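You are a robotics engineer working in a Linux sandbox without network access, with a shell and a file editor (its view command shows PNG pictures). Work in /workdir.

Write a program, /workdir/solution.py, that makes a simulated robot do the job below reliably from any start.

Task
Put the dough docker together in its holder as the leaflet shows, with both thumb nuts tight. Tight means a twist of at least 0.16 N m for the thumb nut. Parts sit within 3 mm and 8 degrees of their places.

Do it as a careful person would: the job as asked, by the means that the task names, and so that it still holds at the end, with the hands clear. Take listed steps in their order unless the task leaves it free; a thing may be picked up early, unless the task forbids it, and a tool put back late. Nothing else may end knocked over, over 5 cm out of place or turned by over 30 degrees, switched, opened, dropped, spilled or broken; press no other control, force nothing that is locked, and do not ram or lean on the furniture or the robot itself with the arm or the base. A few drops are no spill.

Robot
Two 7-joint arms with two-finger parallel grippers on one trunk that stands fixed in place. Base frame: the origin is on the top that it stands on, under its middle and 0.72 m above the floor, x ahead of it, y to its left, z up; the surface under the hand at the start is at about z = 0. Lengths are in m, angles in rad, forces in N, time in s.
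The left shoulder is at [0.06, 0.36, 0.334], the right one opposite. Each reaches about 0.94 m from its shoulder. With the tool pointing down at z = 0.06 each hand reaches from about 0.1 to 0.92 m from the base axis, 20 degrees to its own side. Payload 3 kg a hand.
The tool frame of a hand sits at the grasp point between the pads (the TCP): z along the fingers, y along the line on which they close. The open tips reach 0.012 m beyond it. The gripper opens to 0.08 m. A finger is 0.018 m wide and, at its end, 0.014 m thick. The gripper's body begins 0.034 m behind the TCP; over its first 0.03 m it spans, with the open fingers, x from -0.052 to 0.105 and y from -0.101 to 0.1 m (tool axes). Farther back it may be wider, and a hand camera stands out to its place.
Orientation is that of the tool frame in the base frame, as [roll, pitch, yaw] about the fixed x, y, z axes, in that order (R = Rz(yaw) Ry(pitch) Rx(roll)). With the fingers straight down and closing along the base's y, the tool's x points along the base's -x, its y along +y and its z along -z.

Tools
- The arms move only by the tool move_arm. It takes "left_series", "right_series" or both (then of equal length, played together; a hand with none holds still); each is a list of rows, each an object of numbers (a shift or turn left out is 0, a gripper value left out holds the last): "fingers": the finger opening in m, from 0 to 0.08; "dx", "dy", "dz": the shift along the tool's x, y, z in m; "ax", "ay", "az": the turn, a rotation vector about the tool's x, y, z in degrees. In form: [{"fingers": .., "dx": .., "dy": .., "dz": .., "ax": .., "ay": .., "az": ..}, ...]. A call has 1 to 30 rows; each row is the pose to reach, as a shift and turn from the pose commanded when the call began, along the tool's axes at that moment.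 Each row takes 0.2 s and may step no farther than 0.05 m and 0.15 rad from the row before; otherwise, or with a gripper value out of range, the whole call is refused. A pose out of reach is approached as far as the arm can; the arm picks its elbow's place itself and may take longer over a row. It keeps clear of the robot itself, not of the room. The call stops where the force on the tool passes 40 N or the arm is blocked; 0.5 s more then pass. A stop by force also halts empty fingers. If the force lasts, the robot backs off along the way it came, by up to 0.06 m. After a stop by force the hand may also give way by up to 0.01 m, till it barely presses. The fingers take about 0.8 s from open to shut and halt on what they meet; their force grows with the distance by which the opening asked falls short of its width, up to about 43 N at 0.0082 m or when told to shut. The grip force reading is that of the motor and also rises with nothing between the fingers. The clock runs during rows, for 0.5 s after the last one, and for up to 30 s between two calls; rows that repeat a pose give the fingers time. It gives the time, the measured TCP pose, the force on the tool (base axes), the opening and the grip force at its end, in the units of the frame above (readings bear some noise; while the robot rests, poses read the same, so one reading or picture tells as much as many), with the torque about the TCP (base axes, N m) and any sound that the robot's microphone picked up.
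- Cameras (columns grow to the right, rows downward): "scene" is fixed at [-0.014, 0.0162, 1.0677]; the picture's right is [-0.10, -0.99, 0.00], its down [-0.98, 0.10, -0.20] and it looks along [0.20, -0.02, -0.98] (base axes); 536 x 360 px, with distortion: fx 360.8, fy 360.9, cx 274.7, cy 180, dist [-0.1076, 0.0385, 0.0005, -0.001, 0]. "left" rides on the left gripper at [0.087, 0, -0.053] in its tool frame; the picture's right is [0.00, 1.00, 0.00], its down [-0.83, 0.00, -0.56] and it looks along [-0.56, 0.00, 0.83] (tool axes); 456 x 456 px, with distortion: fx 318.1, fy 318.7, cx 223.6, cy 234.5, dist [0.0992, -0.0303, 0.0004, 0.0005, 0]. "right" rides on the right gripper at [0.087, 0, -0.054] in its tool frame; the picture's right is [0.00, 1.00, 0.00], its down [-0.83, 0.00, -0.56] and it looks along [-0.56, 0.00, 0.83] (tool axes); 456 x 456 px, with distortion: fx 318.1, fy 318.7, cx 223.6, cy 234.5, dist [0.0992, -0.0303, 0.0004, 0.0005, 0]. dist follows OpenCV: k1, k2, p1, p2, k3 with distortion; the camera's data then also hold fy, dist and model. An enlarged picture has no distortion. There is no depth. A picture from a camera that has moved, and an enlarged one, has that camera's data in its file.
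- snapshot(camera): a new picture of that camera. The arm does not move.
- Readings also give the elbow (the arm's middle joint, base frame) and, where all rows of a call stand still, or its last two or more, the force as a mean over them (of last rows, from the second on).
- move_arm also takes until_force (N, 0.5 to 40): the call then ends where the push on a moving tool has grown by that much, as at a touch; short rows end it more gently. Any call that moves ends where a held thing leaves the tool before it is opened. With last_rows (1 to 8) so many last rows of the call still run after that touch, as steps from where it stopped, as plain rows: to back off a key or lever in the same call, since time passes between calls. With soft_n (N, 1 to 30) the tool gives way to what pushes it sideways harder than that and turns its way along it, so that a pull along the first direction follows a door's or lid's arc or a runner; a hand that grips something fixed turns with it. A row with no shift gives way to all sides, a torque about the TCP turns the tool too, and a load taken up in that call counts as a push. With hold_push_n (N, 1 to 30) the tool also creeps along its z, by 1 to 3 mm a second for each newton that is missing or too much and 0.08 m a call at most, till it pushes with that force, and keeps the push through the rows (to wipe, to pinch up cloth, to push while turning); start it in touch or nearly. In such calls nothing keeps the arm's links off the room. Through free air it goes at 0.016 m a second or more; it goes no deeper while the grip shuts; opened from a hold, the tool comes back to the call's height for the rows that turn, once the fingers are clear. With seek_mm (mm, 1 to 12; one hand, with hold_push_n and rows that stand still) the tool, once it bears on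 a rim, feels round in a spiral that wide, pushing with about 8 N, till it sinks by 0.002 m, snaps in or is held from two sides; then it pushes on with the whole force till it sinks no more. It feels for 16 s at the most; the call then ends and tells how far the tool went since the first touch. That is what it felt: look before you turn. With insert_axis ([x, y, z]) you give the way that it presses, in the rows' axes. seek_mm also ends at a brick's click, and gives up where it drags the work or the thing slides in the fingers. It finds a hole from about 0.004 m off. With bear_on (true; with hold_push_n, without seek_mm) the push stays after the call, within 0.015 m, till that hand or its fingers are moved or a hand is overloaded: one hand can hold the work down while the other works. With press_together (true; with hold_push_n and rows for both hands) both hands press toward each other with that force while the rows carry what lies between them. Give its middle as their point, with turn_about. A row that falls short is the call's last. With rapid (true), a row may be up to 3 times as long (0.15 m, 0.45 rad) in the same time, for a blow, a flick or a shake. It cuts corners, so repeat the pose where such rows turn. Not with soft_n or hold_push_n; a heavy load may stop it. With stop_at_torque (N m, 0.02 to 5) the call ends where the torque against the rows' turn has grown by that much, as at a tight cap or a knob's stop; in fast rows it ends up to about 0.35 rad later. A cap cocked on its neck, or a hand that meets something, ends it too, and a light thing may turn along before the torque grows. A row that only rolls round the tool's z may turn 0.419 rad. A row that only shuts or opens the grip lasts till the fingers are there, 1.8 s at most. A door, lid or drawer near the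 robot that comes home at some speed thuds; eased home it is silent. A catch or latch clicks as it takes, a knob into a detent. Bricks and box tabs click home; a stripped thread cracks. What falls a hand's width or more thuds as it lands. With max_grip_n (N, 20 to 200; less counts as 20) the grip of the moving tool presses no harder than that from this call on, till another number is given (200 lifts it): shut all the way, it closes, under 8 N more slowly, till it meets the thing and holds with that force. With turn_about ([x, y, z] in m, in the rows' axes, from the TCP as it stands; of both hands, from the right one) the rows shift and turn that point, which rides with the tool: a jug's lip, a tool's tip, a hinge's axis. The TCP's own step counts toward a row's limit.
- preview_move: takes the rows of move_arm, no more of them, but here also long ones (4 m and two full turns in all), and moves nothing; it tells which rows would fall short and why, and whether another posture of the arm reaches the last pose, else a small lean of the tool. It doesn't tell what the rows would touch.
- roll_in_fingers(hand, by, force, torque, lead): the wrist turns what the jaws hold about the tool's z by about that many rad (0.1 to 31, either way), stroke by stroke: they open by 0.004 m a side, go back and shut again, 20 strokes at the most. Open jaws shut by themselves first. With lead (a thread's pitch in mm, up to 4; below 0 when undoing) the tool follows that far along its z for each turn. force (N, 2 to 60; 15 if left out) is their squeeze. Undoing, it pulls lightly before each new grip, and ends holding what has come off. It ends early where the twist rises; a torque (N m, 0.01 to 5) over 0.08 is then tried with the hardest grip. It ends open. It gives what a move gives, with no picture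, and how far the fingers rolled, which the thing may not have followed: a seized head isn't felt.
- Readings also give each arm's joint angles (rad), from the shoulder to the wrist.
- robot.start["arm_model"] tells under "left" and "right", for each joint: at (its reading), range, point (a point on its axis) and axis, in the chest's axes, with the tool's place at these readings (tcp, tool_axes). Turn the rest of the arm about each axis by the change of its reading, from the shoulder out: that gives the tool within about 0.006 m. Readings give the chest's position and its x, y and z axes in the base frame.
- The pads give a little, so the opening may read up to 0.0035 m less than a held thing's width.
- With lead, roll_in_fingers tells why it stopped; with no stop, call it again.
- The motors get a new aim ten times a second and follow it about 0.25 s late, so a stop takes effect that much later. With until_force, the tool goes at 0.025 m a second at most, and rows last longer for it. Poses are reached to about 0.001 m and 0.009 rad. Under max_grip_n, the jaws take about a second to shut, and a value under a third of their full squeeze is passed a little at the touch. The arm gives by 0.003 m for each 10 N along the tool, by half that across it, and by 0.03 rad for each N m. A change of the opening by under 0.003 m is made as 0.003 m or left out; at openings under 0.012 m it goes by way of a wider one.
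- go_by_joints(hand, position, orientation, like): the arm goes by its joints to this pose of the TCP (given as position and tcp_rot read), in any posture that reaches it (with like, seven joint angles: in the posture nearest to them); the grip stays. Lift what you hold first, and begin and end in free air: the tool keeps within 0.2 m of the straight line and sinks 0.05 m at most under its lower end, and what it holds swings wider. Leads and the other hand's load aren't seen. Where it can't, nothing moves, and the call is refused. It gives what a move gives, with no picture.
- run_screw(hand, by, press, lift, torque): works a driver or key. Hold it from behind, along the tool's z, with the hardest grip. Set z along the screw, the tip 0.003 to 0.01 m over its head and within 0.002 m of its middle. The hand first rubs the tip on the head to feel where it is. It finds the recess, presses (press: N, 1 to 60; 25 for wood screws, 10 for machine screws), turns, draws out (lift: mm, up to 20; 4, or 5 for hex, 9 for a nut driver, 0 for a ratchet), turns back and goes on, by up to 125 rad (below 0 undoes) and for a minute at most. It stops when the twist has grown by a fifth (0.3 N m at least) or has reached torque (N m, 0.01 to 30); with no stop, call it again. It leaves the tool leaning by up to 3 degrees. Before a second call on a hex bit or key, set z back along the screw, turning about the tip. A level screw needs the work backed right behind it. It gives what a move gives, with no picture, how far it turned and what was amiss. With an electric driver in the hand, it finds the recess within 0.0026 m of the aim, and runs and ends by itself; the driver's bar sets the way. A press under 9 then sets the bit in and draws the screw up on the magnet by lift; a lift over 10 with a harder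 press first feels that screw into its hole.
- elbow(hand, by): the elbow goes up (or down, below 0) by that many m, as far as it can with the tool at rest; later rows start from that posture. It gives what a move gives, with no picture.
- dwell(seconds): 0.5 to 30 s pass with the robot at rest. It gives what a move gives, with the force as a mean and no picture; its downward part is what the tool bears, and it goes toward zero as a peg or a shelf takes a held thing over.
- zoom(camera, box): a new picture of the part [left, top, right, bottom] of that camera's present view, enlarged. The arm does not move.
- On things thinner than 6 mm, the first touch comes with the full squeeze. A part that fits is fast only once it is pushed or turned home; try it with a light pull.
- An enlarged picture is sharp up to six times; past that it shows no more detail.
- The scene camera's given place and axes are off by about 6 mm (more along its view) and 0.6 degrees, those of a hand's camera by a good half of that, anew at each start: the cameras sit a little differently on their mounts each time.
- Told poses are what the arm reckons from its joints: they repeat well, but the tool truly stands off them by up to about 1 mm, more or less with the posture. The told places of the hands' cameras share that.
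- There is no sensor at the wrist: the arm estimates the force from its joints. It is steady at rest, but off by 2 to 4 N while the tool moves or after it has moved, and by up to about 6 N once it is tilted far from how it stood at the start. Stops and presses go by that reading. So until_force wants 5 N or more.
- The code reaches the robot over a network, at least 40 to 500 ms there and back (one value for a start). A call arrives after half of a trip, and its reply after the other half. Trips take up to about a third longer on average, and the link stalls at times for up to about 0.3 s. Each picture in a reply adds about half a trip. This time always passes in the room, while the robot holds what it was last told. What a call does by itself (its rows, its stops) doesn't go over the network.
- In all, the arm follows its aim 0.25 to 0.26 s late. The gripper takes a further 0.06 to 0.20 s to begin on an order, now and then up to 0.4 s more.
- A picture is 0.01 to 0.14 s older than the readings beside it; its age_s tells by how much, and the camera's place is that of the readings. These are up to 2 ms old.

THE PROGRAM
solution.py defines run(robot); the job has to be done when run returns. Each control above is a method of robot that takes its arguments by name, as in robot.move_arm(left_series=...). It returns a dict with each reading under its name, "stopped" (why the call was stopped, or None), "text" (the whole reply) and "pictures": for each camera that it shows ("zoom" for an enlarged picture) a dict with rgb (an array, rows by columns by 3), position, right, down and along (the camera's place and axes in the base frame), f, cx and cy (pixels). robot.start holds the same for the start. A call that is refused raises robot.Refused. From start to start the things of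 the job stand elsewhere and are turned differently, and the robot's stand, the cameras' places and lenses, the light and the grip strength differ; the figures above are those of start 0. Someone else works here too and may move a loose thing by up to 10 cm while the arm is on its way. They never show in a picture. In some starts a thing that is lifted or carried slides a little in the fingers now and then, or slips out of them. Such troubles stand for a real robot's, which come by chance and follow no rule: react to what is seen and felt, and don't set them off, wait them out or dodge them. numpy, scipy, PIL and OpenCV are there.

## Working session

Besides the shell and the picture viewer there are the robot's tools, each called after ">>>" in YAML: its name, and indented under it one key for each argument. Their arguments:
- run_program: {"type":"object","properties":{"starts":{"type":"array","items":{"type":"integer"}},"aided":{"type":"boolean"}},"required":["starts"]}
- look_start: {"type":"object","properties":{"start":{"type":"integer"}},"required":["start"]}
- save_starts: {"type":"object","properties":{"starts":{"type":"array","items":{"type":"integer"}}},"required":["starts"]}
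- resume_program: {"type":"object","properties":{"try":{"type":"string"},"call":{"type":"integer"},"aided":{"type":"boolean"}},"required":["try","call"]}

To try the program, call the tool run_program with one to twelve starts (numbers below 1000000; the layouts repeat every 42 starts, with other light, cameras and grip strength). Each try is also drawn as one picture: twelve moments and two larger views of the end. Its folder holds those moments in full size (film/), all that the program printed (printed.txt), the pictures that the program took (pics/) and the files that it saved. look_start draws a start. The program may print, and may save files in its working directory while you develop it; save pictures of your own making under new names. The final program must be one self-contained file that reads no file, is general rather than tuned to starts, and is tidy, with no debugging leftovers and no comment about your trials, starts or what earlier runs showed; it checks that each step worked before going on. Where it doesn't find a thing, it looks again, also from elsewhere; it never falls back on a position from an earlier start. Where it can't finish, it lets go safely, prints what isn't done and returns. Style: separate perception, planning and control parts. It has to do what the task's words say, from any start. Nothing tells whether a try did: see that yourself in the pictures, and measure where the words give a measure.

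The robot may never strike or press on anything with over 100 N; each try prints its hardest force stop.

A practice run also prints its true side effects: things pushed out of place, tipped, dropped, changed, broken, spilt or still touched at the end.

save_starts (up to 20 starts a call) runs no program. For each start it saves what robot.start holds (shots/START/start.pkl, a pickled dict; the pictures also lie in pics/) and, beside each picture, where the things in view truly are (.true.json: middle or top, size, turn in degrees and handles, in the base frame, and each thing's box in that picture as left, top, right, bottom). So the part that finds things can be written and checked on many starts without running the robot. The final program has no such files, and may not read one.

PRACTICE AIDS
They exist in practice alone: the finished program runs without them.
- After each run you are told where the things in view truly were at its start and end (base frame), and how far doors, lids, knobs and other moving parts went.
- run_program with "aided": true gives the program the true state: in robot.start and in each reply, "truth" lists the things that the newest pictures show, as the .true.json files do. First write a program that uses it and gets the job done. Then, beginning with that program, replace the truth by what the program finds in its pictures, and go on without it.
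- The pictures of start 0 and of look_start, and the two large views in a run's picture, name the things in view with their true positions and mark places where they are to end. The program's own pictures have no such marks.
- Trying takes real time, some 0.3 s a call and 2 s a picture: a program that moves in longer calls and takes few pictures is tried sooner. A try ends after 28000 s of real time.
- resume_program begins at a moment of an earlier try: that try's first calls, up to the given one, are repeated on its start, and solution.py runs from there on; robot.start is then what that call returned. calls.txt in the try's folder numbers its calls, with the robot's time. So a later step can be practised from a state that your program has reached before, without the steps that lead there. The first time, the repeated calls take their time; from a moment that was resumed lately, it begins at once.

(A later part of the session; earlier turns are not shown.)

>>> run_program:
  starts: [16,21,20,17,1,6,25,35,41]
  aided: true

```text
start 16: the program ran to its end; ended at 882 s after 445 calls; force stops 0; side effects: none; picture: runs/030_start16/film.png
truly, at the start (base frame, m): brass collar middle [0.339, -0.224, 0.005], turned 5.0 degrees; pin wheel middle [0.084, -0.06, 0.005], turned -95.0 degrees; red spacer middle [0.161, 0.002, 0.005], turned -168.0 degrees; pin wheel middle [0.085, 0.17, 0.005], turned 38.0 degrees; red spacer middle [0.191, -0.331, 0.005], turned -10.0 degrees; pin wheel middle [0.172, 0.065, 0.005], turned 103.0 degrees; red spacer middle [0.268, -0.266, 0.005], turned 16.0 degrees; pin wheel middle [0.207, 0.156, 0.005], turned -152.0 degrees; red spacer middle [0.456, -0.011, 0.005], turned 170.0 degrees; pin wheel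 middle [0.278, 0.04, 0.005], turned 169.0 degrees; red spacer middle [0.168, -0.165, 0.005], turned -98.0 degrees; pin wheel middle [0.578, 0.05, 0.005], turned 121.0 degrees; brass collar middle [0.312, -0.141, 0.005], turned 27.0 degrees; side plate middle [0.4, -0.306, 0.005], turned -176.0 degrees; thumb nut middle [0.077, -0.181, 0.008], turned -28.0 degrees; thumb nut middle [0.271, -0.2, 0.008], turned 133.0 degrees
truly, at the end (base frame, m): pin wheel middle [0.23, -0.079, 0.051], turned -105.0 degrees; pin wheel middle [0.085, 0.17, 0.005], turned 38.0 degrees; pin wheel middle [0.23, -0.079, 0.07], turned 120.0 degrees; red spacer middle [0.23, -0.08, 0.08], turned 29.0 degrees; pin wheel middle [0.209, 0.1, 0.005], turned 136.0 degrees; red spacer middle [0.456, -0.011, 0.005], turned 170.0 degrees; pin wheel middle [0.23, -0.08, 0.033], turned -120.0 degrees; pin wheel middle [0.578, 0.05, 0.005], turned 121.0 degrees; brass collar middle [0.41, 0.1, 0.005], turned 174.0 degrees; thumb nut middle [0.081, -0.181, 0.008], turned -28.0 degrees; docker frame middle [0.323, -0.08, 0.086], turned -90.0 degrees; chilli jar middle [0.205, 0.27, 0.043], turned -92.0 degrees; garlic jar middle [0.29, 0.27, 0.043], turned -88.0 degrees; oil cruet middle [0.375, 0.27, 0.063], turned -85.0 degrees; parmesan jar middle [0.205, 0.355, 0.043], turned -84.0 degrees; oregano jar middle [0.29, 0.355, 0.043], turned -96.0 degrees
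Not done, because the wheel could not be put in its place. Still to do: wheel, spacer, wheel, spacer, wheel, collar, plate, nut, nut.

start 21: the program ran to its end; ended at 1401 s after 840 calls; force stops 0; side effects: none; picture: runs/030_start21/film.png
truly, at the start (base frame, m): brass collar middle [0.374, 0.114, 0.005], turned -132.0 degrees; pin wheel middle [0.302, 0.147, 0.005], turned -88.0 degrees; red spacer middle [0.28, -0.051, 0.005], turned 94.0 degrees; pin wheel middle [0.191, 0.089, 0.005], turned -106.0 degrees; red spacer middle [0.268, -0.239, 0.005], turned 61.0 degrees; pin wheel middle [0.011, 0.195, 0.005], turned -55.0 degrees; red spacer middle [0.245, -0.124, 0.005], turned -78.0 degrees; red spacer middle [0.368, -0.174, 0.005], turned -141.0 degrees; pin wheel middle [0.493, 0.095, 0.005], turned 154.0 degrees; brass collar middle [0.264, -0.17, 0.005], turned 30.0 degrees; side plate middle [0.064, -0.211, 0.005], turned 179.0 degrees; thumb nut middle [0.177, -0.049, 0.008], turned -156.0 degrees; docker leaflet middle [0.526, -0.274, 0.12], turned -86.0 degrees; oil cruet middle [0.375, 0.37, 0.063], turned -85.0 degrees; vinegar cruet middle [0.375, 0.455, 0.063], turned -94.0 degrees
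truly, at the end (base frame, m): pin wheel middle [0.229, 0.021, 0.051], turned -135.0 degrees; pin wheel middle [0.229, 0.02, 0.032], turned 149.0 degrees; pin wheel middle [0.229, 0.02, 0.126], turned -135.0 degrees; pin wheel middle [0.229, 0.02, 0.108], turned -30.0 degrees; pin wheel middle [0.23, 0.02, 0.07], turned 179.0 degrees; pin wheel middle [0.229, 0.02, 0.089], turned 135.0 degrees; brass collar middle [0.229, 0.02, 0.135], turned 21.0 degrees; side plate middle [0.255, 0.021, 0.148], turned 90.0 degrees; thumb nut middle [0.229, 0.021, 0.161], turned -14.0 degrees; thumb nut middle [0.281, 0.02, 0.161], turned -103.0 degrees; docker frame middle [0.323, 0.02, 0.086], turned -90.0 degrees; chilli jar middle [0.205, 0.37, 0.043], turned -92.0 degrees; garlic jar middle [0.29, 0.37, 0.043], turned -88.0 degrees; oil cruet middle [0.375, 0.37, 0.063], turned -85.0 degrees
the wheel slipped out of the right hand
the spacer slipped out of the left hand
the wheel slipped out of the left hand
nut tight with 0.26 N m
nut tight with 0.27 N m

start 20: the program ran to its end; ended at 1587 s after 838 calls; force stops 1, the hardest at 40 N; side effects: none; picture: runs/030_start20/film.png
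truly, at the start (base frame, m): brass collar middle [0.342, -0.248, 0.005], turned -15.0 degrees; pin wheel middle [0.147, -0.008, 0.005], turned -100.0 degrees; red spacer middle [0.014, -0.189, 0.005], turned -93.0 degrees; pin wheel middle [0.217, 0.185, 0.005], turned 4.0 degrees; red spacer middle [0.426, -0.231, 0.005], turned 40.0 degrees; pin wheel middle [0.249, 0.06, 0.005], turned 101.0 degrees; red spacer middle [0.266, -0.207, 0.005], turned -86.0 degrees; pin wheel middle [0.118, 0.094, 0.005], turned 31.0 degrees; red spacer middle [0.234, -0.352, 0.005], turned -148.0 degrees; pin wheel middle [0.416, 0.039, 0.005], turned -66.0 degrees; red spacer middle [0.28, -0.348, 0.005], turned -123.0 degrees; pin wheel middle [0.342, 0.135, 0.005], turned -92.0 degrees; brass collar middle [0.161, -0.216, 0.005], turned -63.0 degrees; side plate middle [0.339, -0.173, 0.005], turned 90.0 degrees; thumb nut middle [0.221, -0.214, 0.008], turned -68.0 degrees; thumb nut middle [0.495, -0.04, 0.008], turned -64.0 degrees
truly, at the end (base frame, m): brass collar middle [0.229, -0.079, 0.135], turned -15.0 degrees; pin wheel middle [0.229, -0.079, 0.126], turned 135.0 degrees; side plate middle [0.255, -0.079, 0.148], turned 89.0 degrees; thumb nut middle [0.282, -0.08, 0.161], turned 34.0 degrees; thumb nut middle [0.23, -0.079, 0.161], turned 12.0 degrees; docker frame middle [0.323, -0.08, 0.086], turned -90.0 degrees
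the wheel slipped out of the right hand
the wheel slipped out of the left hand
the wheel slipped out of the right hand
nut tight with 0.28 N m
nut tight with 0.28 N m

start 17: the program ran to its end; ended at 1297 s after 740 calls; force stops 1, the hardest at 40 N; side effects: none; picture: runs/030_start17/film.png
truly, at the start (base frame, m): brass collar middle [0.112, 0.065, 0.005], turned 176.0 degrees; pin wheel middle [0.418, 0.277, 0.005], turned 76.0 degrees; red spacer middle [0.262, -0.071, 0.005], turned -143.0 degrees; pin wheel middle [0.274, 0.298, 0.005], turned 133.0 degrees; red spacer middle [0.34, -0.22, 0.005], turned 121.0 degrees; pin wheel middle [0.358, 0.184, 0.005], turned -97.0 degrees; red spacer middle [0.399, -0.128, 0.005], turned 35.0 degrees; pin wheel middle [0.529, 0.213, 0.005], turned 71.0 degrees; red spacer middle [0.451, -0.14, 0.005], turned -17.0 degrees; pin wheel middle [0.177, -0.012, 0.005], turned 147.0 degrees; red spacer middle [0.282, 0.173, 0.005], turned -145.0 degrees; pin wheel middle [0.065, 0.165, 0.005], turned 23.0 degrees; brass collar middle [0.48, -0.038, 0.005], turned 137.0 degrees; side plate middle [0.362, -0.031, 0.005], turned 128.0 degrees; thumb nut middle [0.087, 0.001, 0.008], turned -29.0 degrees; thumb nut middle [0.248, -0.124, 0.008], turned 46.0 degrees
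truly, at the end (base frame, m): pin wheel middle [0.28, 0.071, 0.108], turned 59.0 degrees; pin wheel middle [0.28, 0.071, 0.126], turned 105.0 degrees; brass collar middle [0.28, 0.071, 0.135], turned 156.0 degrees; side plate middle [0.305, 0.071, 0.148], turned -91.0 degrees; thumb nut middle [0.28, 0.071, 0.161], turned -100.0 degrees; docker frame middle [0.373, 0.07, 0.086], turned -90.0 degrees; docker leaflet middle [0.611, -0.108, 0.12], turned -89.0 degrees; oil cruet middle [0.425, 0.42, 0.063], turned -85.0 degrees
nut tight with 0.26 N m
nut tight with 0.27 N m

start 1: the program ran to its end; ended at 1190 s after 770 calls; force stops 1, the hardest at 40 N; side effects: none; picture: runs/030_start1/film.png
truly, at the start (base frame, m): brass collar middle [0.221, 0.101, 0.005], turned -18.0 degrees; pin wheel middle [0.142, 0.252, 0.005], turned -167.0 degrees; red spacer middle [0.288, -0.125, 0.005], turned -36.0 degrees; pin wheel middle [0.245, 0.188, 0.005], turned 15.0 degrees; red spacer middle [0.317, 0.009, 0.005], turned -66.0 degrees; pin wheel middle [0.356, 0.184, 0.005], turned 145.0 degrees; red spacer middle [0.445, -0.017, 0.005], turned 16.0 degrees; pin wheel middle [0.248, 0.33, 0.005], turned -160.0 degrees; red spacer middle [0.364, -0.25, 0.005], turned -120.0 degrees; pin wheel middle [0.514, 0.175, 0.005], turned 127.0 degrees; red spacer middle [0.287, -0.061, 0.005], turned 34.0 degrees; pin wheel middle [0.58, 0.285, 0.005], turned -147.0 degrees; brass collar middle [0.191, -0.022, 0.005], turned 74.0 degrees; side plate middle [0.445, -0.093, 0.005], turned -19.0 degrees; thumb nut middle [0.229, -0.126, 0.008], turned 31.0 degrees; thumb nut middle [0.159, -0.142, 0.008], turned -67.0 degrees
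truly, at the end (base frame, m): pin wheel middle [0.281, 0.07, 0.089], turned -135.0 degrees; pin wheel middle [0.281, 0.07, 0.126], turned -135.0 degrees; brass collar middle [0.281, 0.07, 0.135], turned 68.0 degrees; side plate middle [0.306, 0.07, 0.148], turned 89.0 degrees; thumb nut middle [0.281, 0.07, 0.161], turned -103.0 degrees; chilli jar middle [0.255, 0.42, 0.043], turned -92.0 degrees; garlic jar middle [0.34, 0.42, 0.043], turned -88.0 degrees; oil cruet middle [0.425, 0.42, 0.063], turned -85.0 degrees; docker leaflet middle [0.606, -0.162, 0.12], turned -94.0 degrees
the spacer slipped out of the left hand
nut tight with 0.23 N m
nut tight with 0.33 N m

start 6: the program ran to its end; ended at 1085 s after 728 calls; force stops 0; side effects: none; picture: runs/030_start6/film.png
truly, at the start (base frame, m): brass collar middle [0.365, -0.09, 0.005], turned -50.0 degrees; pin wheel middle [0.179, 0.306, 0.005], turned 95.0 degrees; red spacer middle [0.317, 0.227, 0.005], turned -79.0 degrees; pin wheel middle [0.175, 0.212, 0.005], turned -76.0 degrees; red spacer middle [0.267, -0.027, 0.005], turned 35.0 degrees; pin wheel middle [0.136, 0.044, 0.005], turned 130.0 degrees; red spacer middle [0.471, -0.031, 0.005], turned 127.0 degrees; pin wheel middle [0.551, 0.136, 0.005], turned 172.0 degrees; red spacer middle [0.364, 0.22, 0.005], turned -120.0 degrees; pin wheel middle [0.44, 0.185, 0.005], turned 153.0 degrees; red spacer middle [0.287, 0.182, 0.005], turned 159.0 degrees; pin wheel middle [0.492, 0.296, 0.005], turned 61.0 degrees; brass collar middle [0.404, -0.177, 0.005], turned -14.0 degrees; side plate middle [0.264, -0.152, 0.005], turned -9.0 degrees; thumb nut middle [0.183, -0.068, 0.008], turned 33.0 degrees;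 thumb nut middle [0.173, 0.116, 0.008], turned 82.0 degrees
truly, at the end (base frame, m): red spacer middle [0.28, 0.071, 0.117], turned 157.0 degrees; pin wheel middle [0.279, 0.071, 0.108], turned -120.0 degrees; pin wheel middle [0.28, 0.071, 0.07], turned 0.0 degrees; pin wheel middle [0.28, 0.071, 0.126], turned 75.0 degrees; brass collar middle [0.28, 0.071, 0.135], turned -15.0 degrees; side plate middle [0.306, 0.07, 0.148], turned 90.0 degrees; thumb nut middle [0.28, 0.071, 0.161], turned 5.0 degrees; thumb nut middle [0.332, 0.07, 0.161], turned 53.0 degrees; docker frame middle [0.373, 0.07, 0.086], turned -90.0 degrees; chilli jar middle [0.255, 0.42, 0.043], turned -92.0 degrees; garlic jar middle [0.34, 0.42, 0.043], turned -88.0 degrees; oil cruet middle [0.425, 0.42, 0.063], turned -85.0 degrees; docker leaflet middle [0.61, -0.153, 0.12], turned -88.0 degrees
the wheel slipped out of the right hand
the spacer slipped out of the right hand
the wheel slipped out of the left hand
nut tight with 0.34 N m
nut tight with 0.25 N m

start 25: the program ran to its end; ended at 1055 s after 685 calls; force stops 0; side effects: none; picture: runs/030_start25/film.png
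truly, at the start (base frame, m): brass collar middle [0.381, -0.198, 0.005], turned 73.0 degrees; pin wheel middle [0.607, 0.243, 0.005], turned -37.0 degrees; red spacer middle [0.383, -0.116, 0.005], turned -175.0 degrees; pin wheel middle [0.232, 0.28, 0.005], turned 21.0 degrees; red spacer middle [0.086, 0.003, 0.005], turned -34.0 degrees; pin wheel middle [0.372, 0.188, 0.005], turned 155.0 degrees; red spacer middle [0.2, -0.014, 0.005], turned -82.0 degrees; pin wheel middle [0.361, 0.331, 0.005], turned -152.0 degrees; red spacer middle [0.432, -0.022, 0.005], turned 89.0 degrees; pin wheel middle [0.542, 0.061, 0.005], turned 165.0 degrees; red spacer middle [0.468, 0.16, 0.005], turned -176.0 degrees; pin wheel middle [0.143, 0.141, 0.005], turned 29.0 degrees; brass collar middle [0.209, -0.216, 0.005], turned 51.0 degrees; side plate middle [0.298, -0.137, 0.005], turned -174.0 degrees; thumb nut middle [0.263, -0.056, 0.008], turned -68.0 degrees; thumb nut middle [0.23, -0.123, 0.008], turned 148.0 degrees
truly, at the end (base frame, m): pin wheel middle [0.28, 0.071, 0.126], turned -45.0 degrees; pin wheel middle [0.28, 0.071, 0.089], turned -137.0 degrees; red spacer middle [0.28, 0.071, 0.098], turned -102.0 degrees; brass collar middle [0.28, 0.071, 0.135], turned 53.0 degrees; side plate middle [0.306, 0.071, 0.148], turned -90.0 degrees; thumb nut middle [0.332, 0.07, 0.161], turned -38.0 degrees; thumb nut middle [0.28, 0.071, 0.161], turned 118.0 degrees; docker frame middle [0.373, 0.07, 0.086], turned -90.0 degrees; garlic jar middle [0.34, 0.42, 0.043], turned -88.0 degrees; oil cruet middle [0.425, 0.42, 0.063], turned -85.0 degrees
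nut tight with 0.35 N m
nut tight with 0.35 N m

start 35: the program ran to its end; ended at 1126 s after 679 calls; force stops 0; side effects: none; picture: runs/030_start35/film.png
truly, at the start (base frame, m): brass collar middle [0.144, -0.096, 0.005], turned -179.0 degrees; pin wheel middle [0.358, 0.111, 0.005], turned -176.0 degrees; red spacer middle [0.065, -0.18, 0.005], turned 149.0 degrees; pin wheel middle [0.239, 0.187, 0.005], turned -5.0 degrees; red spacer middle [0.195, -0.11, 0.005], turned 42.0 degrees; pin wheel middle [0.117, -0.021, 0.005], turned 145.0 degrees; red spacer middle [0.43, -0.248, 0.005], turned -29.0 degrees; pin wheel middle [0.488, 0.202, 0.005], turned 54.0 degrees; red spacer middle [0.329, -0.213, 0.005], turned 41.0 degrees; pin wheel middle [0.21, 0.065, 0.005], turned 80.0 degrees; red spacer middle [0.225, -0.167, 0.005], turned -94.0 degrees; pin wheel middle [0.346, 0.223, 0.005], turned 77.0 degrees; brass collar middle [0.397, -0.118, 0.005], turned -44.0 degrees; side plate middle [0.465, 0.067, 0.005], turned 44.0 degrees; thumb nut middle [0.289, -0.266, 0.008], turned 94.0 degrees; thumb nut middle [0.31, -0.164, 0.008], turned -71.0 degrees
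truly, at the end (base frame, m): brass collar middle [0.28, -0.03, 0.135], turned -179.0 degrees; pin wheel middle [0.28, -0.03, 0.126], turned 74.0 degrees; side plate middle [0.306, -0.029, 0.148], turned 89.0 degrees; thumb nut middle [0.281, -0.029, 0.161], turned 69.0 degrees; thumb nut middle [0.333, -0.03, 0.161], turned -50.0 degrees; docker frame middle [0.374, -0.03, 0.086], turned -91.0 degrees; chilli jar middle [0.255, 0.32, 0.043], turned -92.0 degrees; oil cruet middle [0.425, 0.32, 0.063], turned -85.0 degrees
nut tight with 0.23 N m
nut tight with 0.31 N m

start 41: the program ran to its end; ended at 1147 s after 781 calls; force stops 0; side effects: none; picture: runs/030_start41/film.png
truly, at the start (base frame, m): brass collar middle [0.247, -0.008, 0.005], turned -103.0 degrees; pin wheel middle [0.367, 0.245, 0.005], turned -137.0 degrees; red spacer middle [0.407, -0.213, 0.005], turned -167.0 degrees; pin wheel middle [0.144, 0.245, 0.005], turned -32.0 degrees; red spacer middle [0.471, -0.037, 0.005], turned 6.0 degrees; pin wheel middle [0.367, 0.148, 0.005], turned -95.0 degrees; red spacer middle [0.143, 0.085, 0.005], turned -162.0 degrees; pin wheel middle [0.13, 0.151, 0.005], turned -9.0 degrees; red spacer middle [0.537, 0.114, 0.005], turned -29.0 degrees; pin wheel middle [0.54, 0.187, 0.005], turned -177.0 degrees; red spacer middle [0.411, -0.044, 0.005], turned 149.0 degrees; pin wheel middle [0.538, 0.374, 0.005], turned -106.0 degrees; brass collar middle [0.141, 0.001, 0.005], turned 162.0 degrees; side plate middle [0.345, -0.063, 0.005], turned -158.0 degrees; thumb nut middle [0.225, 0.194, 0.008], turned 120.0 degrees; thumb nut middle [0.329, -0.204, 0.008], turned -5.0 degrees
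truly, at the end (base frame, m): red spacer middle [0.28, 0.071, 0.098], turned -106.0 degrees; pin wheel middle [0.28, 0.071, 0.108], turned 151.0 degrees; pin wheel middle [0.28, 0.071, 0.126], turned -45.0 degrees; brass collar middle [0.28, 0.071, 0.135], turned 112.0 degrees; side plate middle [0.305, 0.071, 0.148], turned 90.0 degrees; thumb nut middle [0.279, 0.071, 0.161], turned -34.0 degrees; garlic jar middle [0.34, 0.42, 0.043], turned -88.0 degrees; oil cruet middle [0.425, 0.42, 0.063], turned -85.0 degrees
nut tight with 0.24 N m
nut tight with 0.24 N m
```

```bash
cd /workdir && cat lg.py && for s in 20 17 1; do echo == $s; grep -n -i "40 N\|force on the tool\|passed" runs/030_start$s/dev.log | cut -c1-330 | head -3; done; grep -c "" runs/030_start16/dev.log; grep -n "<< best_way\|>> put_on\|>> put_down\|<< lower\|>> slide\|>> search\|REFUSED" runs/030_start16/dev.log | cut -c1-200 | tail -60
```

```text
import sys,re
# usage: lg.py run from_call to_call [q]
d=sys.argv[1]; a=int(sys.argv[2]) if len(sys.argv)>2 else 0; b=int(sys.argv[3]) if len(sys.argv)>3 else 10**9
n=0
for l in open('runs/%s/dev.log'%d):
    m=re.search(r'#(\d+)',l)
    if m: n=int(m.group(1))
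    if a<=n<=b and '>> best_way' not in l and '>> measure_held' not in l:
        if 'q' not in sys.argv: l=re.sub(r' q \[[^\]]*\]','',l)
        l=l.replace("{'until_force': ","uf").replace(', ',',').replace('  ',' ')
        print(l.rstrip()[:210])
== 20
637: 978.9 #465 go_b r [172.5, -108.2, 412.4] h-123.9 t173.9 w79.9 F [-0.9, -0.6, 2.8] Mz 0.23 q [1.45, 0.12, 0.36, 2.75, -1.3, 2.67, 0.98]  stopped (right hand): the force on the tool passed its limit at 40 N (the readings are from after the stop) (hand on the robot's body); the commanded pose is now the measured one the right 
640: 994.3 #466 go_b r [172.8, -108.2, 413.0] h-123.7 t174.3 w79.9 F [-0.6, -0.3, 2.4] Mz 0.24 q [1.45, 0.11, 0.36, 2.75, -1.3, 2.67, 0.99]  stopped (right hand): the arm was blocked (hand on the robot's body); the commanded pose is now the measured one the right wrist leant on something, up to 36 N hardest press of base, trunk 
643:1011.3 #467 go_b r [59.7, -151.2, 280.2] h60.1 t44.0 w79.9 F [-0.9, -1.8, 0.2] Mz -0.17 q [1.37, -0.51, -0.02, 2.72, 0.21, 1.67, 0.25]   the right wrist leant on something, up to 12 N hardest press of base, trunk or arm so far: 46 N stops so far: 2, the hardest at 40 N
== 17
168: 244.6 #132 move r [282.9, 175.6, 15.1] h60.1 t13.7 w34.0 F [-0.7, 1.4, 1.4] Mz 0.25 q [1.14, 0.72, 0.03, 1.87, 0.02, 0.8, 0.1] {'until_force': 8} stopped in row 7 (right hand): the force on the tool changed by as much as was asked; the commanded pose now lies on the row's line, as far along as the tool got stopped in row 7 
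571: 713.0 #381 move r [475.3, -58.4, 13.2] h-14.7 t0.0 w32.3 F [-0.3, 1.1, 0.5] Mz 0.13 q [0.61, 0.54, 0.01, 2.3, -0.02, 0.3, 0.9]  stopped in row 1 (right hand): the force on the tool passed its limit at 40 N (the readings are from after the stop); the commanded pose is now the measured one stops so far: 1, the hardest at 40 N
572: 714.6 #382 move r [475.2, -58.5, 13.2] h-14.7 t-0.1 w79.9 F [-0.9, 0.5, -0.2] Mz 0.08 q [0.61, 0.54, 0.01, 2.3, -0.02, 0.3, 0.9]   stops so far: 1, the hardest at 40 N
== 1
172: 219.8 #136 move r [294.7, 2.0, 15.1] h105.1 t-18.2 w79.8 F [-2.2, -1.4, -0.1] Mz -0.03 q [0.34, 0.56, 0.7, 2.55, 1.07, -0.12, -1.98] {'until_force': 8} stopped in row 7 (right hand): the force on the tool passed its limit at 40 N (the readings are from after the stop); the commanded pose is now the measured one stops so far
173: 223.8 #137 move r [294.9, 2.0, 14.9] h105.1 t-18.2 w20.0 F [-1.9, -1.7, -0.1] Mz -0.01 q [0.34, 0.56, 0.7, 2.54, 1.07, -0.12, -1.98]   stops so far: 1, the hardest at 40 N
175: 231.8 #138 move r [299.4, -15.7, 279.5] h105.1 t-18.0 w20.0 F [-3.0, -1.7, 1.1] Mz -0.03 q [0.4, -0.44, 0.5, 2.66, 0.67, 0.8, -1.42]   stops so far: 1, the hardest at 40 N
604
88:  93.1 >> put_on ['collar', 0, 0.0]
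90:  93.1 << best_way collar [309.9, -137.4, 9.0] y-0.0 l0.0 -> left [309.9, -140.8, 16.2] h90.0 t-25.0 o37 w25 cost 1.53 None
102: 147.3 >> put_down []
111: 167.1 << best_way collar [338.6, -224.2, 9.0] y0.0 l0.0 -> left [338.6, -224.2, 13.5] h15.0 t0.0 o37 w25 cost 0.25 None
135: 199.3 << lower True trim [0. 0. 0.]
142: 201.9 >> put_on ['wheel', 0, 0.0]
144: 201.9 << best_way wheel [278.1, 39.5, 9.0] y18.5 l0.0 -> left [278.1, 39.5, 13.5] h-56.5 t0.0 o69 w57 cost 0.33 None
149: 206.1 << best_way wheel [278.1, 41.9, 9.0] y17.8 l0.0 -> left [278.1, 41.9, 13.5] h-57.2 t0.0 o69 w57 cost 0.36 None
169: 229.9 << lower True trim [0. 0. 0.]
181: 232.3 >> put_on ['spacer', 0, 0.0]
183: 232.3 << best_way spacer [165.0, -159.2, 10.0] y-0.0 l0.0 -> left [165.0, -161.1, 15.3] h-90.0 t14.0 o34 w22 cost 0.76 None
205: 265.5 << lower True trim [0. 0. 0.]
217: 268.3 >> put_on ['wheel', 0, 0.2617993877991494]
219: 268.3 << best_way wheel [86.2, -56.0, 9.0] y24.3 l0.0 -> right [98.3, 31.2, 16.7] h174.3 t-25.0 o80 w80 cost 1.35 [-0.00199116 -0.01990063  0.        ]
227: 297.3 >> slide []
237: 310.2 << best_way wheel [80.3, -84.7, 9.0] y24.8 l0.0 -> left [37.3, -128.0, 17.0] h-5.2 t40.0 o80 w80 cost 1.03 [ 0.01991777 -0.0018117   0.        ]
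244: 344.0 >> slide []
255: 357.6 << best_way wheel [99.6, -81.9, 9.0] y23.6 l0.0 -> left [101.7, -88.2, 16.4] h-6.4 t20.0 o80 w80 cost 1.21 [-0.00222782 -0.01987553  0.        ]
257: 374.9 >> slide []
267: 388.1 << best_way wheel [97.1, -100.9, 9.0] y23.4 l0.0 -> left [100.2, -102.1, 16.2] h158.4 t-25.0 o69 w57 cost 2.24 [ 0.01986691 -0.00230346  0.        ]
269: 415.0 >> slide []
281: 429.7 << best_way wheel [116.4, -101.5, 9.3] y23.0 l0.2 -> left [118.4, -101.2, 15.3] h8.0 t14.0 o69 w57 cost 2.08 [ 0.03127965 -0.0736314   0.        ]
283: 458.4 >> slide []
294: 475.9 << best_way wheel [148.4, -176.3, 9.0] y23.1 l0.0 -> left [150.3, -176.1, 15.3] h8.1 t14.0 o69 w57 cost 0.57 None
317: 501.1 << lower True trim [0. 0. 0.]
329: 503.4 >> put_on ['spacer', 0, 0.0]
331: 503.4 << best_way spacer [163.3, 0.8, 10.0] y0.0 l0.0 -> left [163.3, 0.8, 13.5] h-45.0 t0.0 o34 w22 cost 1.11 None
352: 528.5 << lower True trim [0. 0. 0.]
364: 531.4 >> put_on ['wheel', 0, 0.0]
366: 531.4 << best_way wheel [173.6, 66.0, 9.0] y12.1 l0.0 -> left [175.2, 65.0, 15.3] h-32.9 t14.0 o69 w57 cost 0.94 None
371: 535.5 << best_way wheel [172.4, 66.2, 9.0] y12.2 l0.0 -> left [174.0, 65.2, 15.3] h-32.8 t14.0 o69 w57 cost 0.95 None
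391: 557.7 << lower True trim [0. 0. 0.]
403: 560.0 >> put_on ['spacer', 0, 0.0]
405: 560.0 << best_way spacer [264.1, -264.6, 10.0] y-0.0 l0.0 -> left [264.1, -264.6, 13.5] h-15.0 t0.0 o34 w22 cost 0.25 None
426: 585.8 << lower True trim [0. 0. 0.]
438: 588.6 >> put_on ['wheel', 0, 0.2617993877991494]
440: 588.6 << best_way wheel [208.0, 156.9, 9.0] y-2.8 l0.0 -> right [208.0, 156.9, 13.5] h72.2 t0.0 o69 w57 cost 0.08 None
452: 617.5 >> put_down []
461: 634.5 << best_way wheel [210.7, 99.9, 9.0] y-75.2 l0.0 -> right [210.7, 99.9, 13.5] h-0.2 t0.0 o69 w57 cost 0.00 None
468: 645.8 >> put_down []
477: 661.9 << best_way wheel [209.7, 99.6, 9.0] y15.4 l0.0 -> right [209.7, 99.6, 13.5] h0.4 t0.0 o69 w57 cost 0.00 None
484: 673.5 >> put_down []
493: 689.2 << best_way wheel [210.9, 99.7, 9.0] y15.3 l0.0 -> right [210.9, 99.7, 13.5] h0.3 t0.0 o69 w57 cost 0.00 None
500: 700.8 >> put_down []
509: 716.4 << best_way wheel [210.6, 100.0, 9.0] y15.0 l0.0 -> right [210.6, 100.0, 13.5] h0.0 t0.0 o69 w57 cost 0.00 None
516: 728.0 >> put_down []
525: 744.0 << best_way wheel [209.7, 99.6, 9.0] y14.8 l0.0 -> right [209.7, 99.6, 13.5] h-0.2 t0.0 o69 w57 cost 0.00 None
532: 755.7 >> put_down []
541: 771.4 << best_way wheel [210.5, 99.8, 9.0] y15.3 l0.0 -> right [210.5, 99.8, 13.5] h0.3 t0.0 o69 w57 cost 0.00 None
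548: 782.9 >> put_down []
557: 798.8 << best_way wheel [209.2, 99.7, 9.0] y14.9 l0.0 -> right [209.2, 99.7, 13.5] h-0.1 t0.0 o69 w57 cost 0.00 None
564: 810.3 >> put_down []
573: 826.5 << best_way wheel [210.3, 99.9, 9.0] y14.4 l0.0 -> right [210.3, 99.9, 13.5] h-0.6 t0.0 o69 w57 cost 0.00 None
580: 838.1 >> put_down []
589: 853.5 << best_way wheel [210.2, 100.0, 9.0] y14.5 l0.0 -> right [210.2, 100.0, 13.5] h-0.5 t0.0 o69 w57 cost 0.00 None
596: 865.0 >> put_down []
```

```bash
cd /workdir && sed -n 438,462p runs/030_start16/dev.log | cut -c1-260; sed -n 90,104p runs/030_start16/dev.log | cut -c1-260; echo; sed -n 625,646p runs/030_start20/dev.log | cut -c1-420
```

```text
 588.6 >> put_on ['wheel', 0, 0.2617993877991494]
 588.6 >> best_way []
 588.6 << best_way wheel [208.0, 156.9, 9.0] y-2.8 l0.0 -> right [208.0, 156.9, 13.5] h72.2 t0.0 o69 w57 cost 0.08 None
 590.7 #310 move l [230.7, -78.3, 280.1] h-1.6 t0.0 w80.1 F [-0.4, -0.7, -0.2] Mz -0.01 q [1.1, -0.17, 0.1, 2.4, 0.02, 0.91, 1.16]   
 593.3 #311 go_b l [497.1, 314.8, 344.5] h38.9 t0.1 w80.1 F [0.2, -0.5, 0.9] Mz 0.04 q [0.04, -0.33, 0.06, 2.39, 0.02, 1.09, 0.77]   
 595.9 #312 go_b l [299.3, 729.1, 411.6] h79.2 t0.1 w80.1 F [0.6, 0.4, 0.2] Mz 0.02 q [-1.03, -0.37, 0.03, 2.26, 0.02, 1.26, 0.37]   
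 599.0 #313 go_b l [-179.1, 776.4, 479.9] h120.2 t-0.1 w80.1 F [1.3, 0.5, -0.6] Mz -0.03 q [-2.02, -0.26, -0.06, 1.97, -0.02, 1.42, 0.02]   
 602.4 #314 go_b r [311.4, -720.7, 414.2] h-55.6 t0.1 w80.1 F [-1.3, -0.9, -1.0] Mz -0.09 q [-0.92, -0.38, -0.03, 2.25, -0.01, 1.27, 0.02]   
 604.9 #315 go_b r [493.7, -287.3, 347.0] h8.5 t0.1 w80.1 F [-2.2, -1.9, -0.7] Mz 0.08 q [0.18, -0.34, -0.01, 2.39, -0.0, 1.09, 0.02]   
 608.3 #316 go_b r [207.9, 156.7, 280.6] h72.2 t0.1 w80.1 F [-1.7, -0.3, -1.5] Mz 0.05 q [1.15, 0.03, 0.14, 2.17, -0.0, 0.94, 0.04]   
 613.7 #318 move r [208.1, 156.6, 42.8] h72.7 t-0.2 w68.9 F [-1.6, -0.4, -0.8] Mz 0.0 q [1.16, 0.5, 0.11, 2.24, -0.13, 0.4, 0.12]   
 613.7 #319 fit wheel 0.88 [206.7, 156.0, 9.6] y-2.4 l0.1 d [-0.3, -0.1, 0.6]
 615.9 #320 move r [206.5, 155.4, 13.9] h72.6 t-0.0 w68.9 F [-2.3, -0.5, -0.4] Mz 0.0 q [1.18, 0.58, 0.09, 2.22, -0.16, 0.35, 0.14] {'until_force': 8}  
 617.5 #321 move r [206.5, 155.4, 13.8] h72.6 t-0.0 w56.3 F [-2.3, -0.5, -0.5] Mz 0.0 q [1.18, 0.58, 0.09, 2.22, -0.16, 0.35, 0.14]   
 617.5 >> put_down []
 622.6 #322 move r [206.2, 156.3, 279.8] h72.6 t0.1 w56.3 F [-0.5, -0.9, -2.1] Mz -0.09 q [1.09, 0.02, 0.21, 2.18, -0.01, 0.94, 0.04]   
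 625.0 #323 go_b r [210.7, 99.6, 280.0] h0.3 t-0.0 w56.3 F [-1.7, 0.4, -1.3] Mz 0.0 q [1.18, -0.13, 0.07, 2.36, 0.01, 0.91, 1.24]   
 629.8 #324 move r [209.2, 100.4, 39.8] h-0.1 t0.0 w56.3 F [-1.8, 0.6, -0.6] Mz 0.01 q [1.22, 0.42, 0.03, 2.42, -0.04, 0.3, 1.29]   
 631.4 #325 move r [210.0, 99.9, 15.4] h-0.1 t0.0 w56.3 F [-1.9, -1.6, -0.6] Mz 0.01 q [1.23, 0.49, 0.02, 2.4, -0.04, 0.25, 1.29] {'until_force': 6}  
 632.4 #326 move r [210.0, 99.8, 15.4] h-0.1 t0.0 w69.3 F [-1.8, -1.7, -0.5] Mz 0.01 q [1.23, 0.49, 0.02, 2.4, -0.04, 0.25, 1.29]   
 634.5 #327 move r [210.9, 99.1, 280.1] h-0.1 t0.0 w69.3 F [-1.2, 0.2, -2.5] Mz -0.05 q [1.18, -0.13, 0.08, 2.36, 0.01, 0.91, 1.25]   
 634.5 << put_down 
 634.5 >> best_way []
 634.5 << best_way wheel [210.7, 99.9, 9.0] y-75.2 l0.0 -> right [210.7, 99.9, 13.5] h-0.2 t0.0 o69 w57 cost 0.00 None
 635.7 #328 move r [210.8, 99.2, 279.9] h-0.1 t0.0 w80.1 F [-1.3, 0.2, -2.5] Mz -0.06 q [1.18, -0.13, 0.08, 2.36, 0.01, 0.91, 1.25]   
  93.1 << best_way collar [309.9, -137.4, 9.0] y-0.0 l0.0 -> left [309.9, -140.8, 16.2] h90.0 t-25.0 o37 w25 cost 1.53 None
 123.7 #80 move r [271.4, -86.1, 280.6] h-15.1 t-0.2 w80.1 F [-1.1, 0.3, -2.8] Mz -0.02 q [0.74, -0.58, 0.18, 2.76, 0.11, 0.96, 1.09]   
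 126.1 #81 go_b r [499.2, -390.6, 349.7] h-49.0 t0.7 w80.1 F [-1.3, 0.4, -1.1] Mz -0.04 q [-0.2, -0.34, 0.12, 2.38, 0.06, 1.1, 0.74]   
 128.6 #82 go_b r [268.4, -747.3, 416.2] h-83.9 t0.5 w80.1 F [1.0, 0.1, -1.2] Mz -0.1 q [-1.15, -0.38, 0.06, 2.25, 0.04, 1.27, 0.36]   
 130.9 #83 go_b r [-180.0, -775.6, 479.6] h-120.1 t-0.1 w80.1 F [0.0, -0.1, -2.4] Mz -0.05 q [-2.02, -0.26, -0.06, 1.97, -0.02, 1.42, 0.01]   
 133.3 #84 go_b l [293.3, 732.9, 417.3] h-9.0 t10.4 w80.1 F [0.4, 1.1, -0.3] Mz 0.02 q [-1.11, -0.28, 0.14, 2.13, -0.09, 1.45, -1.13]   
 135.7 #85 go_b l [498.8, 332.8, 347.1] h-140.9 t-4.3 w80.1 F [1.1, 0.2, 0.0] Mz 0.11 q [-0.21, -0.16, 0.33, 2.17, -0.13, 1.42, -2.3]   
 138.2 #86 go_b l [309.2, -166.3, 279.9] h90.0 t-24.9 w80.1 F [1.1, 0.8, -0.2] Mz 0.09 q [0.77, 0.44, 0.5, 1.61, -0.34, 1.57, -3.36]   
 143.5 #88 move l [309.6, -154.1, 46.7] h90.0 t-25.0 w36.7 F [1.1, -0.7, 1.8] Mz 0.22 q [0.8, 0.76, 0.41, 1.74, -0.48, 1.16, -3.24]   
 143.5 #89 fit collar 0.89 [313.2, -140.1, 9.9] y3.3 l0.3 d [3.3, -2.7, 0.9]
 145.7 #90 move l [313.3, -143.2, 16.2] h90.1 t-24.9 w36.7 F [0.3, 0.2, 0.8] Mz 0.26 q [0.8, 0.8, 0.39, 1.76, -0.52, 1.09, -3.22] {'until_force': 8}  
 147.3 #91 move l [313.3, -143.2, 16.3] h90.1 t-24.9 w22.7 F [0.5, 0.0, 0.9] Mz 0.27 q [0.8, 0.8, 0.39, 1.76, -0.52, 1.09, -3.22]   
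 147.3 >> put_down []
 153.6 #92 move l [312.7, -169.0, 279.0] h90.1 t-25.0 w22.7 F [1.4, -0.3, -0.1] Mz 0.16 q [0.77, 0.46, 0.51, 1.59, -0.34, 1.58, -3.36]   
 157.0 #93 go_b l [423.6, 122.9, 280.0] h-120.0 t-24.0 w22.7 F [0.0, -0.2, -0.5] Mz -0.1 q [0.14, -0.26, 0.29, 2.49, 0.58, 1.02, -2.02]   

 942.0 #457 fit wheel 0.56 [229.1, -81.0, 111.6] y0.6 l0.6 d [0.2, 0.2, 1.7]
 942.0 << stagger 
 942.0 >> put_on ['spacer', 0, 0.0]
 942.0 >> best_way []
 942.0 << best_way spacer [10.5, -189.3, 10.0] y-0.0 l0.0 -> right [-5.9, -206.5, 16.4] h150.0 t44.0 o80 w22 cost 3.33 None
 958.7 #458 move l [228.6, -80.4, 280.6] h15.4 t0.4 w79.9 F [0.4, -0.9, -0.7] Mz -0.15 q [1.13, -0.16, 0.08, 2.39, 0.02, 0.92, 1.46]   
 961.4 #459 go_b l [497.8, 313.2, 344.9] h50.0 t0.3 w79.9 F [-0.8, -1.1, 0.4] Mz 0.07 q [0.05, -0.33, 0.05, 2.39, 0.02, 1.09, 0.96]   
 964.1 #460 go_b l [299.9, 728.6, 412.4] h85.0 t0.0 w79.9 F [-0.3, -0.8, 0.5] Mz 0.04 q [-1.01, -0.38, 0.01, 2.26, 0.01, 1.26, 0.48]   
 966.6 #461 go_b l [-180.4, 775.7, 479.4] h119.9 t0.1 w79.9 F [-1.1, -0.9, -0.2] Mz 0.04 q [-2.03, -0.26, -0.06, 1.97, -0.01, 1.43, 0.01]   
 970.1 #462 go_b r [293.6, -732.7, 418.4] h-52.3 t11.0 w79.9 F [-1.9, 0.5, 0.2] Mz -0.01 q [-0.97, -0.26, -0.02, 2.09, -0.05, 1.49, -0.06]   
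 972.8 #463 go_b r [498.4, -332.2, 364.0] h15.5 t21.6 w79.9 F [-1.7, -0.8, -0.7] Mz -0.21 q [0.1, -0.12, 0.01, 2.08, -0.1, 1.55, -0.13]   
 976.1 #464 go_b r [254.0, 34.7, 317.8] h82.9 t33.1 w79.9 F [-2.0, -1.4, -0.1] Mz 0.07 q [1.14, 0.04, 0.06, 2.03, -0.17, 1.63, -0.2]   
 978.9 #465 go_b r [172.5, -108.2, 412.4] h-123.9 t173.9 w79.9 F [-0.9, -0.6, 2.8] Mz 0.23 q [1.45, 0.12, 0.36, 2.75, -1.3, 2.67, 0.98]  stopped (right hand): the force on the tool passed its limit at 40 N (the readings are from after the stop) (hand on the robot's body); the commanded pose is now the measured one the right wrist leant on something, up to 73 N hardest press of base, trunk or arm so far: 46 N stops so
 978.9 >> best_way []
 978.9 << best_way spacer [10.5, -189.3, 10.0] y-0.0 l0.0 -> right [5.1, -187.9, 16.4] h165.0 t44.0 o34 w22 cost 3.41 None
 994.3 #466 go_b r [172.8, -108.2, 413.0] h-123.7 t174.3 w79.9 F [-0.6, -0.3, 2.4] Mz 0.24 q [1.45, 0.11, 0.36, 2.75, -1.3, 2.67, 0.99]  stopped (right hand): the arm was blocked (hand on the robot's body); the commanded pose is now the measured one the right wrist leant on something, up to 36 N hardest press of base, trunk or arm so far: 46 N stops so far: 2, the hardest at 40 N stopped (right hand): the a
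 994.3 >> best_way []
 994.3 << best_way spacer [10.5, -189.3, 10.0] y-0.0 l0.0 -> right [33.2, -196.0, 16.4] h60.0 t44.0 o80 w22 cost 3.53 None
1011.3 #467 go_b r [59.7, -151.2, 280.2] h60.1 t44.0 w79.9 F [-0.9, -1.8, 0.2] Mz -0.17 q [1.37, -0.51, -0.02, 2.72, 0.21, 1.67, 0.25]   the right wrist leant on something, up to 12 N hardest press of base, trunk or arm so far: 46 N stops so far: 2, the hardest at 40 N
1018.0 #469 move r [50.5, -171.4, 46.5] h60.1 t44.0 w79.9 F [-1.3, -1.8, 0.9] Mz -0.13 q [1.36, 0.18, 0.07, 2.86, 0.34, 0.86, 0.06]   hardest press of base, trunk or arm so far: 46 N stops so far: 2, the hardest at 40 N
1018.0 #470 fit spacer 0.92 [13.7, -188.8, 10.8] y-0.3 l0.0 d [-0.2, 0.5, 0.9]
1021.0 #471 move r [36.6, -195.2, 16.2] h59.7 t43.9 w79.9 F [-0.9, -0.7, 0.2] Mz -0.05 q [1.42, 0.29, 0.07, 2.9, 0.44, 0.72, 0.01] {'until_force': 8}  hardest press of base, trunk or arm so far: 46 N stops so far: 2, the hardest at 40 N
```

```bash
cd /workdir && sed -n 560,582p runs/030_start17/dev.log | cut -c1-300; echo; sed -n 160,175p runs/030_start1/dev.log | cut -c1-300; cat t6.py
```

```text
 675.9 << best_way collar [479.1, -37.9, 9.0] y-0.0 l0.0 -> right [473.5, -58.7, 13.5] h-15.0 t0.0 o80 w25 cost 1.35 None
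 683.9 #370 move l [279.3, 70.9, 280.7] h-0.2 t-0.3 w79.9 F [0.2, -0.2, -1.3] Mz -0.09 q [0.85, -0.52, 0.08, 2.73, 0.05, 0.92, 0.88]   
 686.6 #371 go_b l [498.6, 393.7, 348.2] h39.5 t0.0 w79.9 F [-0.2, -1.4, 0.0] Mz -0.05 q [-0.13, -0.34, 0.05, 2.4, 0.03, 1.08, 0.59]   
 689.2 #372 go_b l [266.0, 748.5, 414.8] h79.7 t-0.2 w79.9 F [1.0, -1.2, -1.5] Mz 0.0 q [-1.12, -0.38, 0.03, 2.26, 0.02, 1.26, 0.3]   
 691.9 #373 go_b l [-180.3, 775.4, 479.7] h120.0 t0.0 w79.9 F [1.7, 0.3, 0.3] Mz -0.08 q [-2.02, -0.26, -0.07, 1.97, -0.01, 1.43, 0.01]   
 695.2 #374 go_b r [225.5, -767.4, 414.3] h-84.7 t-0.1 w79.9 F [-0.1, -0.4, -0.3] Mz 0.01 q [-1.14, -0.38, -0.04, 2.25, -0.02, 1.26, 0.3]   
 697.7 #375 go_b r [482.7, -479.9, 346.3] h-50.0 t0.1 w79.9 F [-0.2, -1.5, -0.4] Mz 0.05 q [-0.25, -0.34, -0.02, 2.39, -0.01, 1.09, 0.6]   
 700.9 #376 go_b r [473.8, -59.2, 280.1] h-15.1 t0.0 w79.9 F [0.4, -0.4, 0.4] Mz 0.0 q [0.55, -0.04, 0.08, 2.26, 0.0, 0.92, 0.89]   
 707.2 #378 move r [475.3, -58.8, 44.2] h-15.1 t0.0 w79.9 F [0.5, 0.7, 2.4] Mz 0.08 q [0.61, 0.46, 0.01, 2.33, -0.02, 0.36, 0.91]   
 707.2 #379 fit collar 0.94 [480.9, -38.5, 10.8] y-1.3 l0.1 d [0.1, -0.3, 1.8]
 710.8 #380 move r [475.3, -58.8, 13.3] h-15.2 t-0.0 w79.9 F [-1.5, -1.2, 3.7] Mz 0.0 q [0.61, 0.54, 0.01, 2.3, -0.02, 0.3, 0.9] {'until_force': 8}  
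 713.0 #381 move r [475.3, -58.4, 13.2] h-14.7 t0.0 w32.3 F [-0.3, 1.1, 0.5] Mz 0.13 q [0.61, 0.54, 0.01, 2.3, -0.02, 0.3, 0.9]  stopped in row 1 (right hand): the force on the tool passed its limit at 40 N (the readings are from after the stop); the commanded pose is now the measured one stops so f
 714.6 #382 move r [475.2, -58.5, 13.2] h-14.7 t-0.1 w79.9 F [-0.9, 0.5, -0.2] Mz 0.08 q [0.61, 0.54, 0.01, 2.3, -0.02, 0.3, 0.9]   stops so far: 1, the hardest at 40 N
 716.9 #383 move r [474.8, -58.4, 280.3] h-14.6 t-0.1 w79.9 F [0.0, 0.7, -1.1] Mz 0.16 q [0.59, -0.04, 0.04, 2.26, 0.0, 0.92, 0.88]   stops so far: 1, the hardest at 40 N
 717.9 #384 move r [475.2, -58.3, 279.8] h-14.7 t0.0 w79.9 F [-0.2, 0.6, -1.2] Mz 0.17 q [0.59, -0.04, 0.03, 2.26, 0.0, 0.92, 0.88]   stops so far: 1, the hardest at 40 N
 717.9 news [] gone []
 717.9 >> best_way []
 717.9 << best_way collar [477.1, -54.3, 9.0] y0.1 l0.0 -> right [477.1, -54.3, 13.5] h-15.0 t0.0 o37 w25 cost 1.00 None
 723.7 #386 go_b r [476.5, -54.4, 279.4] h-15.2 t0.1 w79.9 F [-1.7, -0.6, -0.3] Mz 0.13 q [0.6, -0.03, 0.04, 2.25, 0.0, 0.92, 0.9]   stops so far: 1, the hardest at 40 N
 730.1 #388 move r [477.2, -54.3, 43.6] h-14.8 t0.0 w37.0 F [0.0, -0.4, 1.8] Mz 0.25 q [0.6, 0.46, 0.03, 2.31, -0.04, 0.37, 0.92]   stops so far: 1, the hardest at 40 N
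 730.1 #389 fit collar 0.93 [477.2, -54.4, 10.7] y0.2 l0.1 d [0.2, -0.2, 1.7]
 732.9 #390 move r [478.0, -54.5, 13.4] h-14.8 t0.1 w37.0 F [-1.1, 0.5, 1.5] Mz 0.14 q [0.59, 0.55, 0.03, 2.29, -0.04, 0.3, 0.92] {'until_force': 8}  stops so far: 1, the hardest at 40 N
 734.5 #391 move r [478.0, -54.6, 13.4] h-14.8 t0.1 w22.8 F [-1.3, 0.4, 1.5] Mz 0.14 q [0.59, 0.55, 0.03, 2.29, -0.04, 0.3, 0.92]   stops so far: 1, the hardest at 40 N

 198.4 #129 move r [236.0, 30.5, 214.7] h-0.5 t-11.9 w79.8 F [-1.2, -1.2, 0.2] Mz 0.02 q [1.5, -0.2, -0.33, 2.64, -0.43, 0.66, 1.53]   
 198.4 #130 fit wheel 0.57 [279.5, 72.0, 39.2] y-2.3 l0.3 d [0.3, 0.4, -0.1]
 198.4 #130 fit wheel 0.58 [280.0, 72.2, 38.4] y-2.3 l0.0 d [0.8, 0.6, 0.6]
 198.4 #130 fit wheel 0.39 [279.9, 72.3, 37.8] y-6.8 l1.8 d [0.7, 0.7, 0.1]
 198.4 << stagger 
 198.4 >> put_on ['spacer', 0, 0.0]
 198.4 >> best_way []
 198.4 << best_way spacer [315.8, 8.8, 10.0] y0.0 l0.0 -> right [294.2, 0.4, 15.7] h105.0 t-18.0 o80 w22 cost 1.75 None
 206.9 #131 move r [235.6, 30.4, 280.2] h-0.5 t-11.9 w79.8 F [-2.5, -1.0, -0.8] Mz -0.06 q [1.55, -0.34, -0.34, 2.58, -0.41, 0.86, 1.5]   
 211.6 #132 go_b r [298.6, -17.0, 279.6] h105.1 t-18.1 w79.8 F [-4.3, 0.4, 0.9] Mz -0.1 q [0.41, -0.45, 0.49, 2.67, 0.67, 0.8, -1.42]   
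 217.2 #134 move r [295.8, -7.7, 47.0] h105.0 t-17.7 w79.8 F [-2.7, -2.8, 1.0] Mz -0.08 q [0.42, 0.38, 0.63, 2.61, 1.05, 0.01, -1.9]   
 217.2 #135 fit spacer 0.90 [316.2, 10.2, 11.5] y0.1 l0.2 d [1.1, 0.0, 1.5]
 219.8 #136 move r [294.7, 2.0, 15.1] h105.1 t-18.2 w79.8 F [-2.2, -1.4, -0.1] Mz -0.03 q [0.34, 0.56, 0.7, 2.55, 1.07, -0.12, -1.98] {'until_force': 8} stopped in row 7 (right hand): the force on the tool passed its limit at 40 N (the readings are from after the stop); the commanded pose is now the
 223.8 #137 move r [294.9, 2.0, 14.9] h105.1 t-18.2 w20.0 F [-1.9, -1.7, -0.1] Mz -0.01 q [0.34, 0.56, 0.7, 2.54, 1.07, -0.12, -1.98]   stops so far: 1, the hardest at 40 N
 223.8 >> put_down []
 231.8 #138 move r [299.4, -15.7, 279.5] h105.1 t-18.0 w20.0 F [-3.0, -1.7, 1.1] Mz -0.03 q [0.4, -0.44, 0.5, 2.66, 0.67, 0.8, -1.42]   stops so far: 1, the hardest at 40 N
from dev import *
import re
def rebuild(run,start):
    log=open('runs/%s/dev.log'%run).read()
    b=Bench(FakeRobot(start))
    for side,t,r,f,y in re.findall(r'calibrate_camera (\w+) \[(.*?)\] \[(.*?)\] frame \[(.*?)\] y(\S+)',log):
        b.hands[side].mount=Pose(np.array(t.split(),float)*MM,turn(np.array(r.split(),float)*DEG))
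        b.frame=upright(np.array(f.split(','),float)*MM,float(y)*DEG)
    if os.path.exists('runs/%s/bench.pkl'%run):
        d=pickle.load(open('runs/%s/bench.pkl'%run,'rb')); b.columns=cKDTree(d['columns']); b.parts=[Part(k,Pose(t,R),s) for k,t,R,s in d['parts']]; return b
    ns=sorted(int(f[-8:-4]) for f in glob.glob('runs/%s/v/*.pkl'%run))[:18]
    views=[loadv(run,n) for n in ns]
    for i,v in enumerate(views): v.camera=v.told@b.hands[STATIONS[i//3][0]].mount
    raised=np.vstack([raised_points(views[i:i+3]) for i in range(0,18,3)])
    known = robot_blocks(b.models.values()) + holder_blocks(b.frame, 0.0)
    b.note(parts_in_all(views))
    b.columns = cKDTree(columns_under(raised, known + [block_of(part) for part in b.parts if part.score > 0.8]))
    pickle.dump(dict(frame=(b.frame.t, b.frame.R), columns=b.columns.data, parts=[(p.kind, p.pose.t, p.pose.R, p.score) for p in b.parts]), open('runs/%s/bench.pkl'%run, "wb"))
    return b
def topmap(b,extra=None):
    im=np.full((900,1400,3),255,np.uint8)
    P=lambda p:(int(700-p[1]*1000),int(800-p[0]*1000))
    C=b.columns.data; C=C[C[:,2]>0]
    for c in C[np.argsort(C[:,2])]:
        col=cv2.applyColorMap(np.uint8([[min(255,c[2]*900)]]),cv2.COLORMAP_JET)[0,0].tolist(); cv2.circle(im,P(c),3,col,-1)
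    for p in b.parts: cv2.circle(im,P(p.pose.t),int(block_of(p).radius*1000),(0,0,0),1); cv2.putText(im,p.kind[:2],P(p.pose.t),0,.4,(0,0,0))
    for q in ((-0.044,-.039),(-0.044,.039),(.206,.039),(.206,-.039),(0,0),(.052,0)): cv2.circle(im,P(b.frame@np.array([*q,0])),3,(0,0,0),-1)
    return im
if __name__=='__main__':
    b=rebuild('015_start17',17)
    cv2.imwrite('view/m.png',topmap(b))
    part=min(b.parts,key=lambda p:np.linalg.norm(p.pose.t[:2]-(0.478,-0.038)))
    room=b.rooms(part)['right']
    for tilt in (0,14,30,-10,-25):
        poses=[grasp_pose(part,y,tilt*DEG) for y in grasp_yaws(part)]
        print(tilt,[np.round(room.around([backed_off(p,p.t[2]+r) for p in poses],HAND_BODY)*1e3).astype(int).tolist() for r in (0,0.15)])
```

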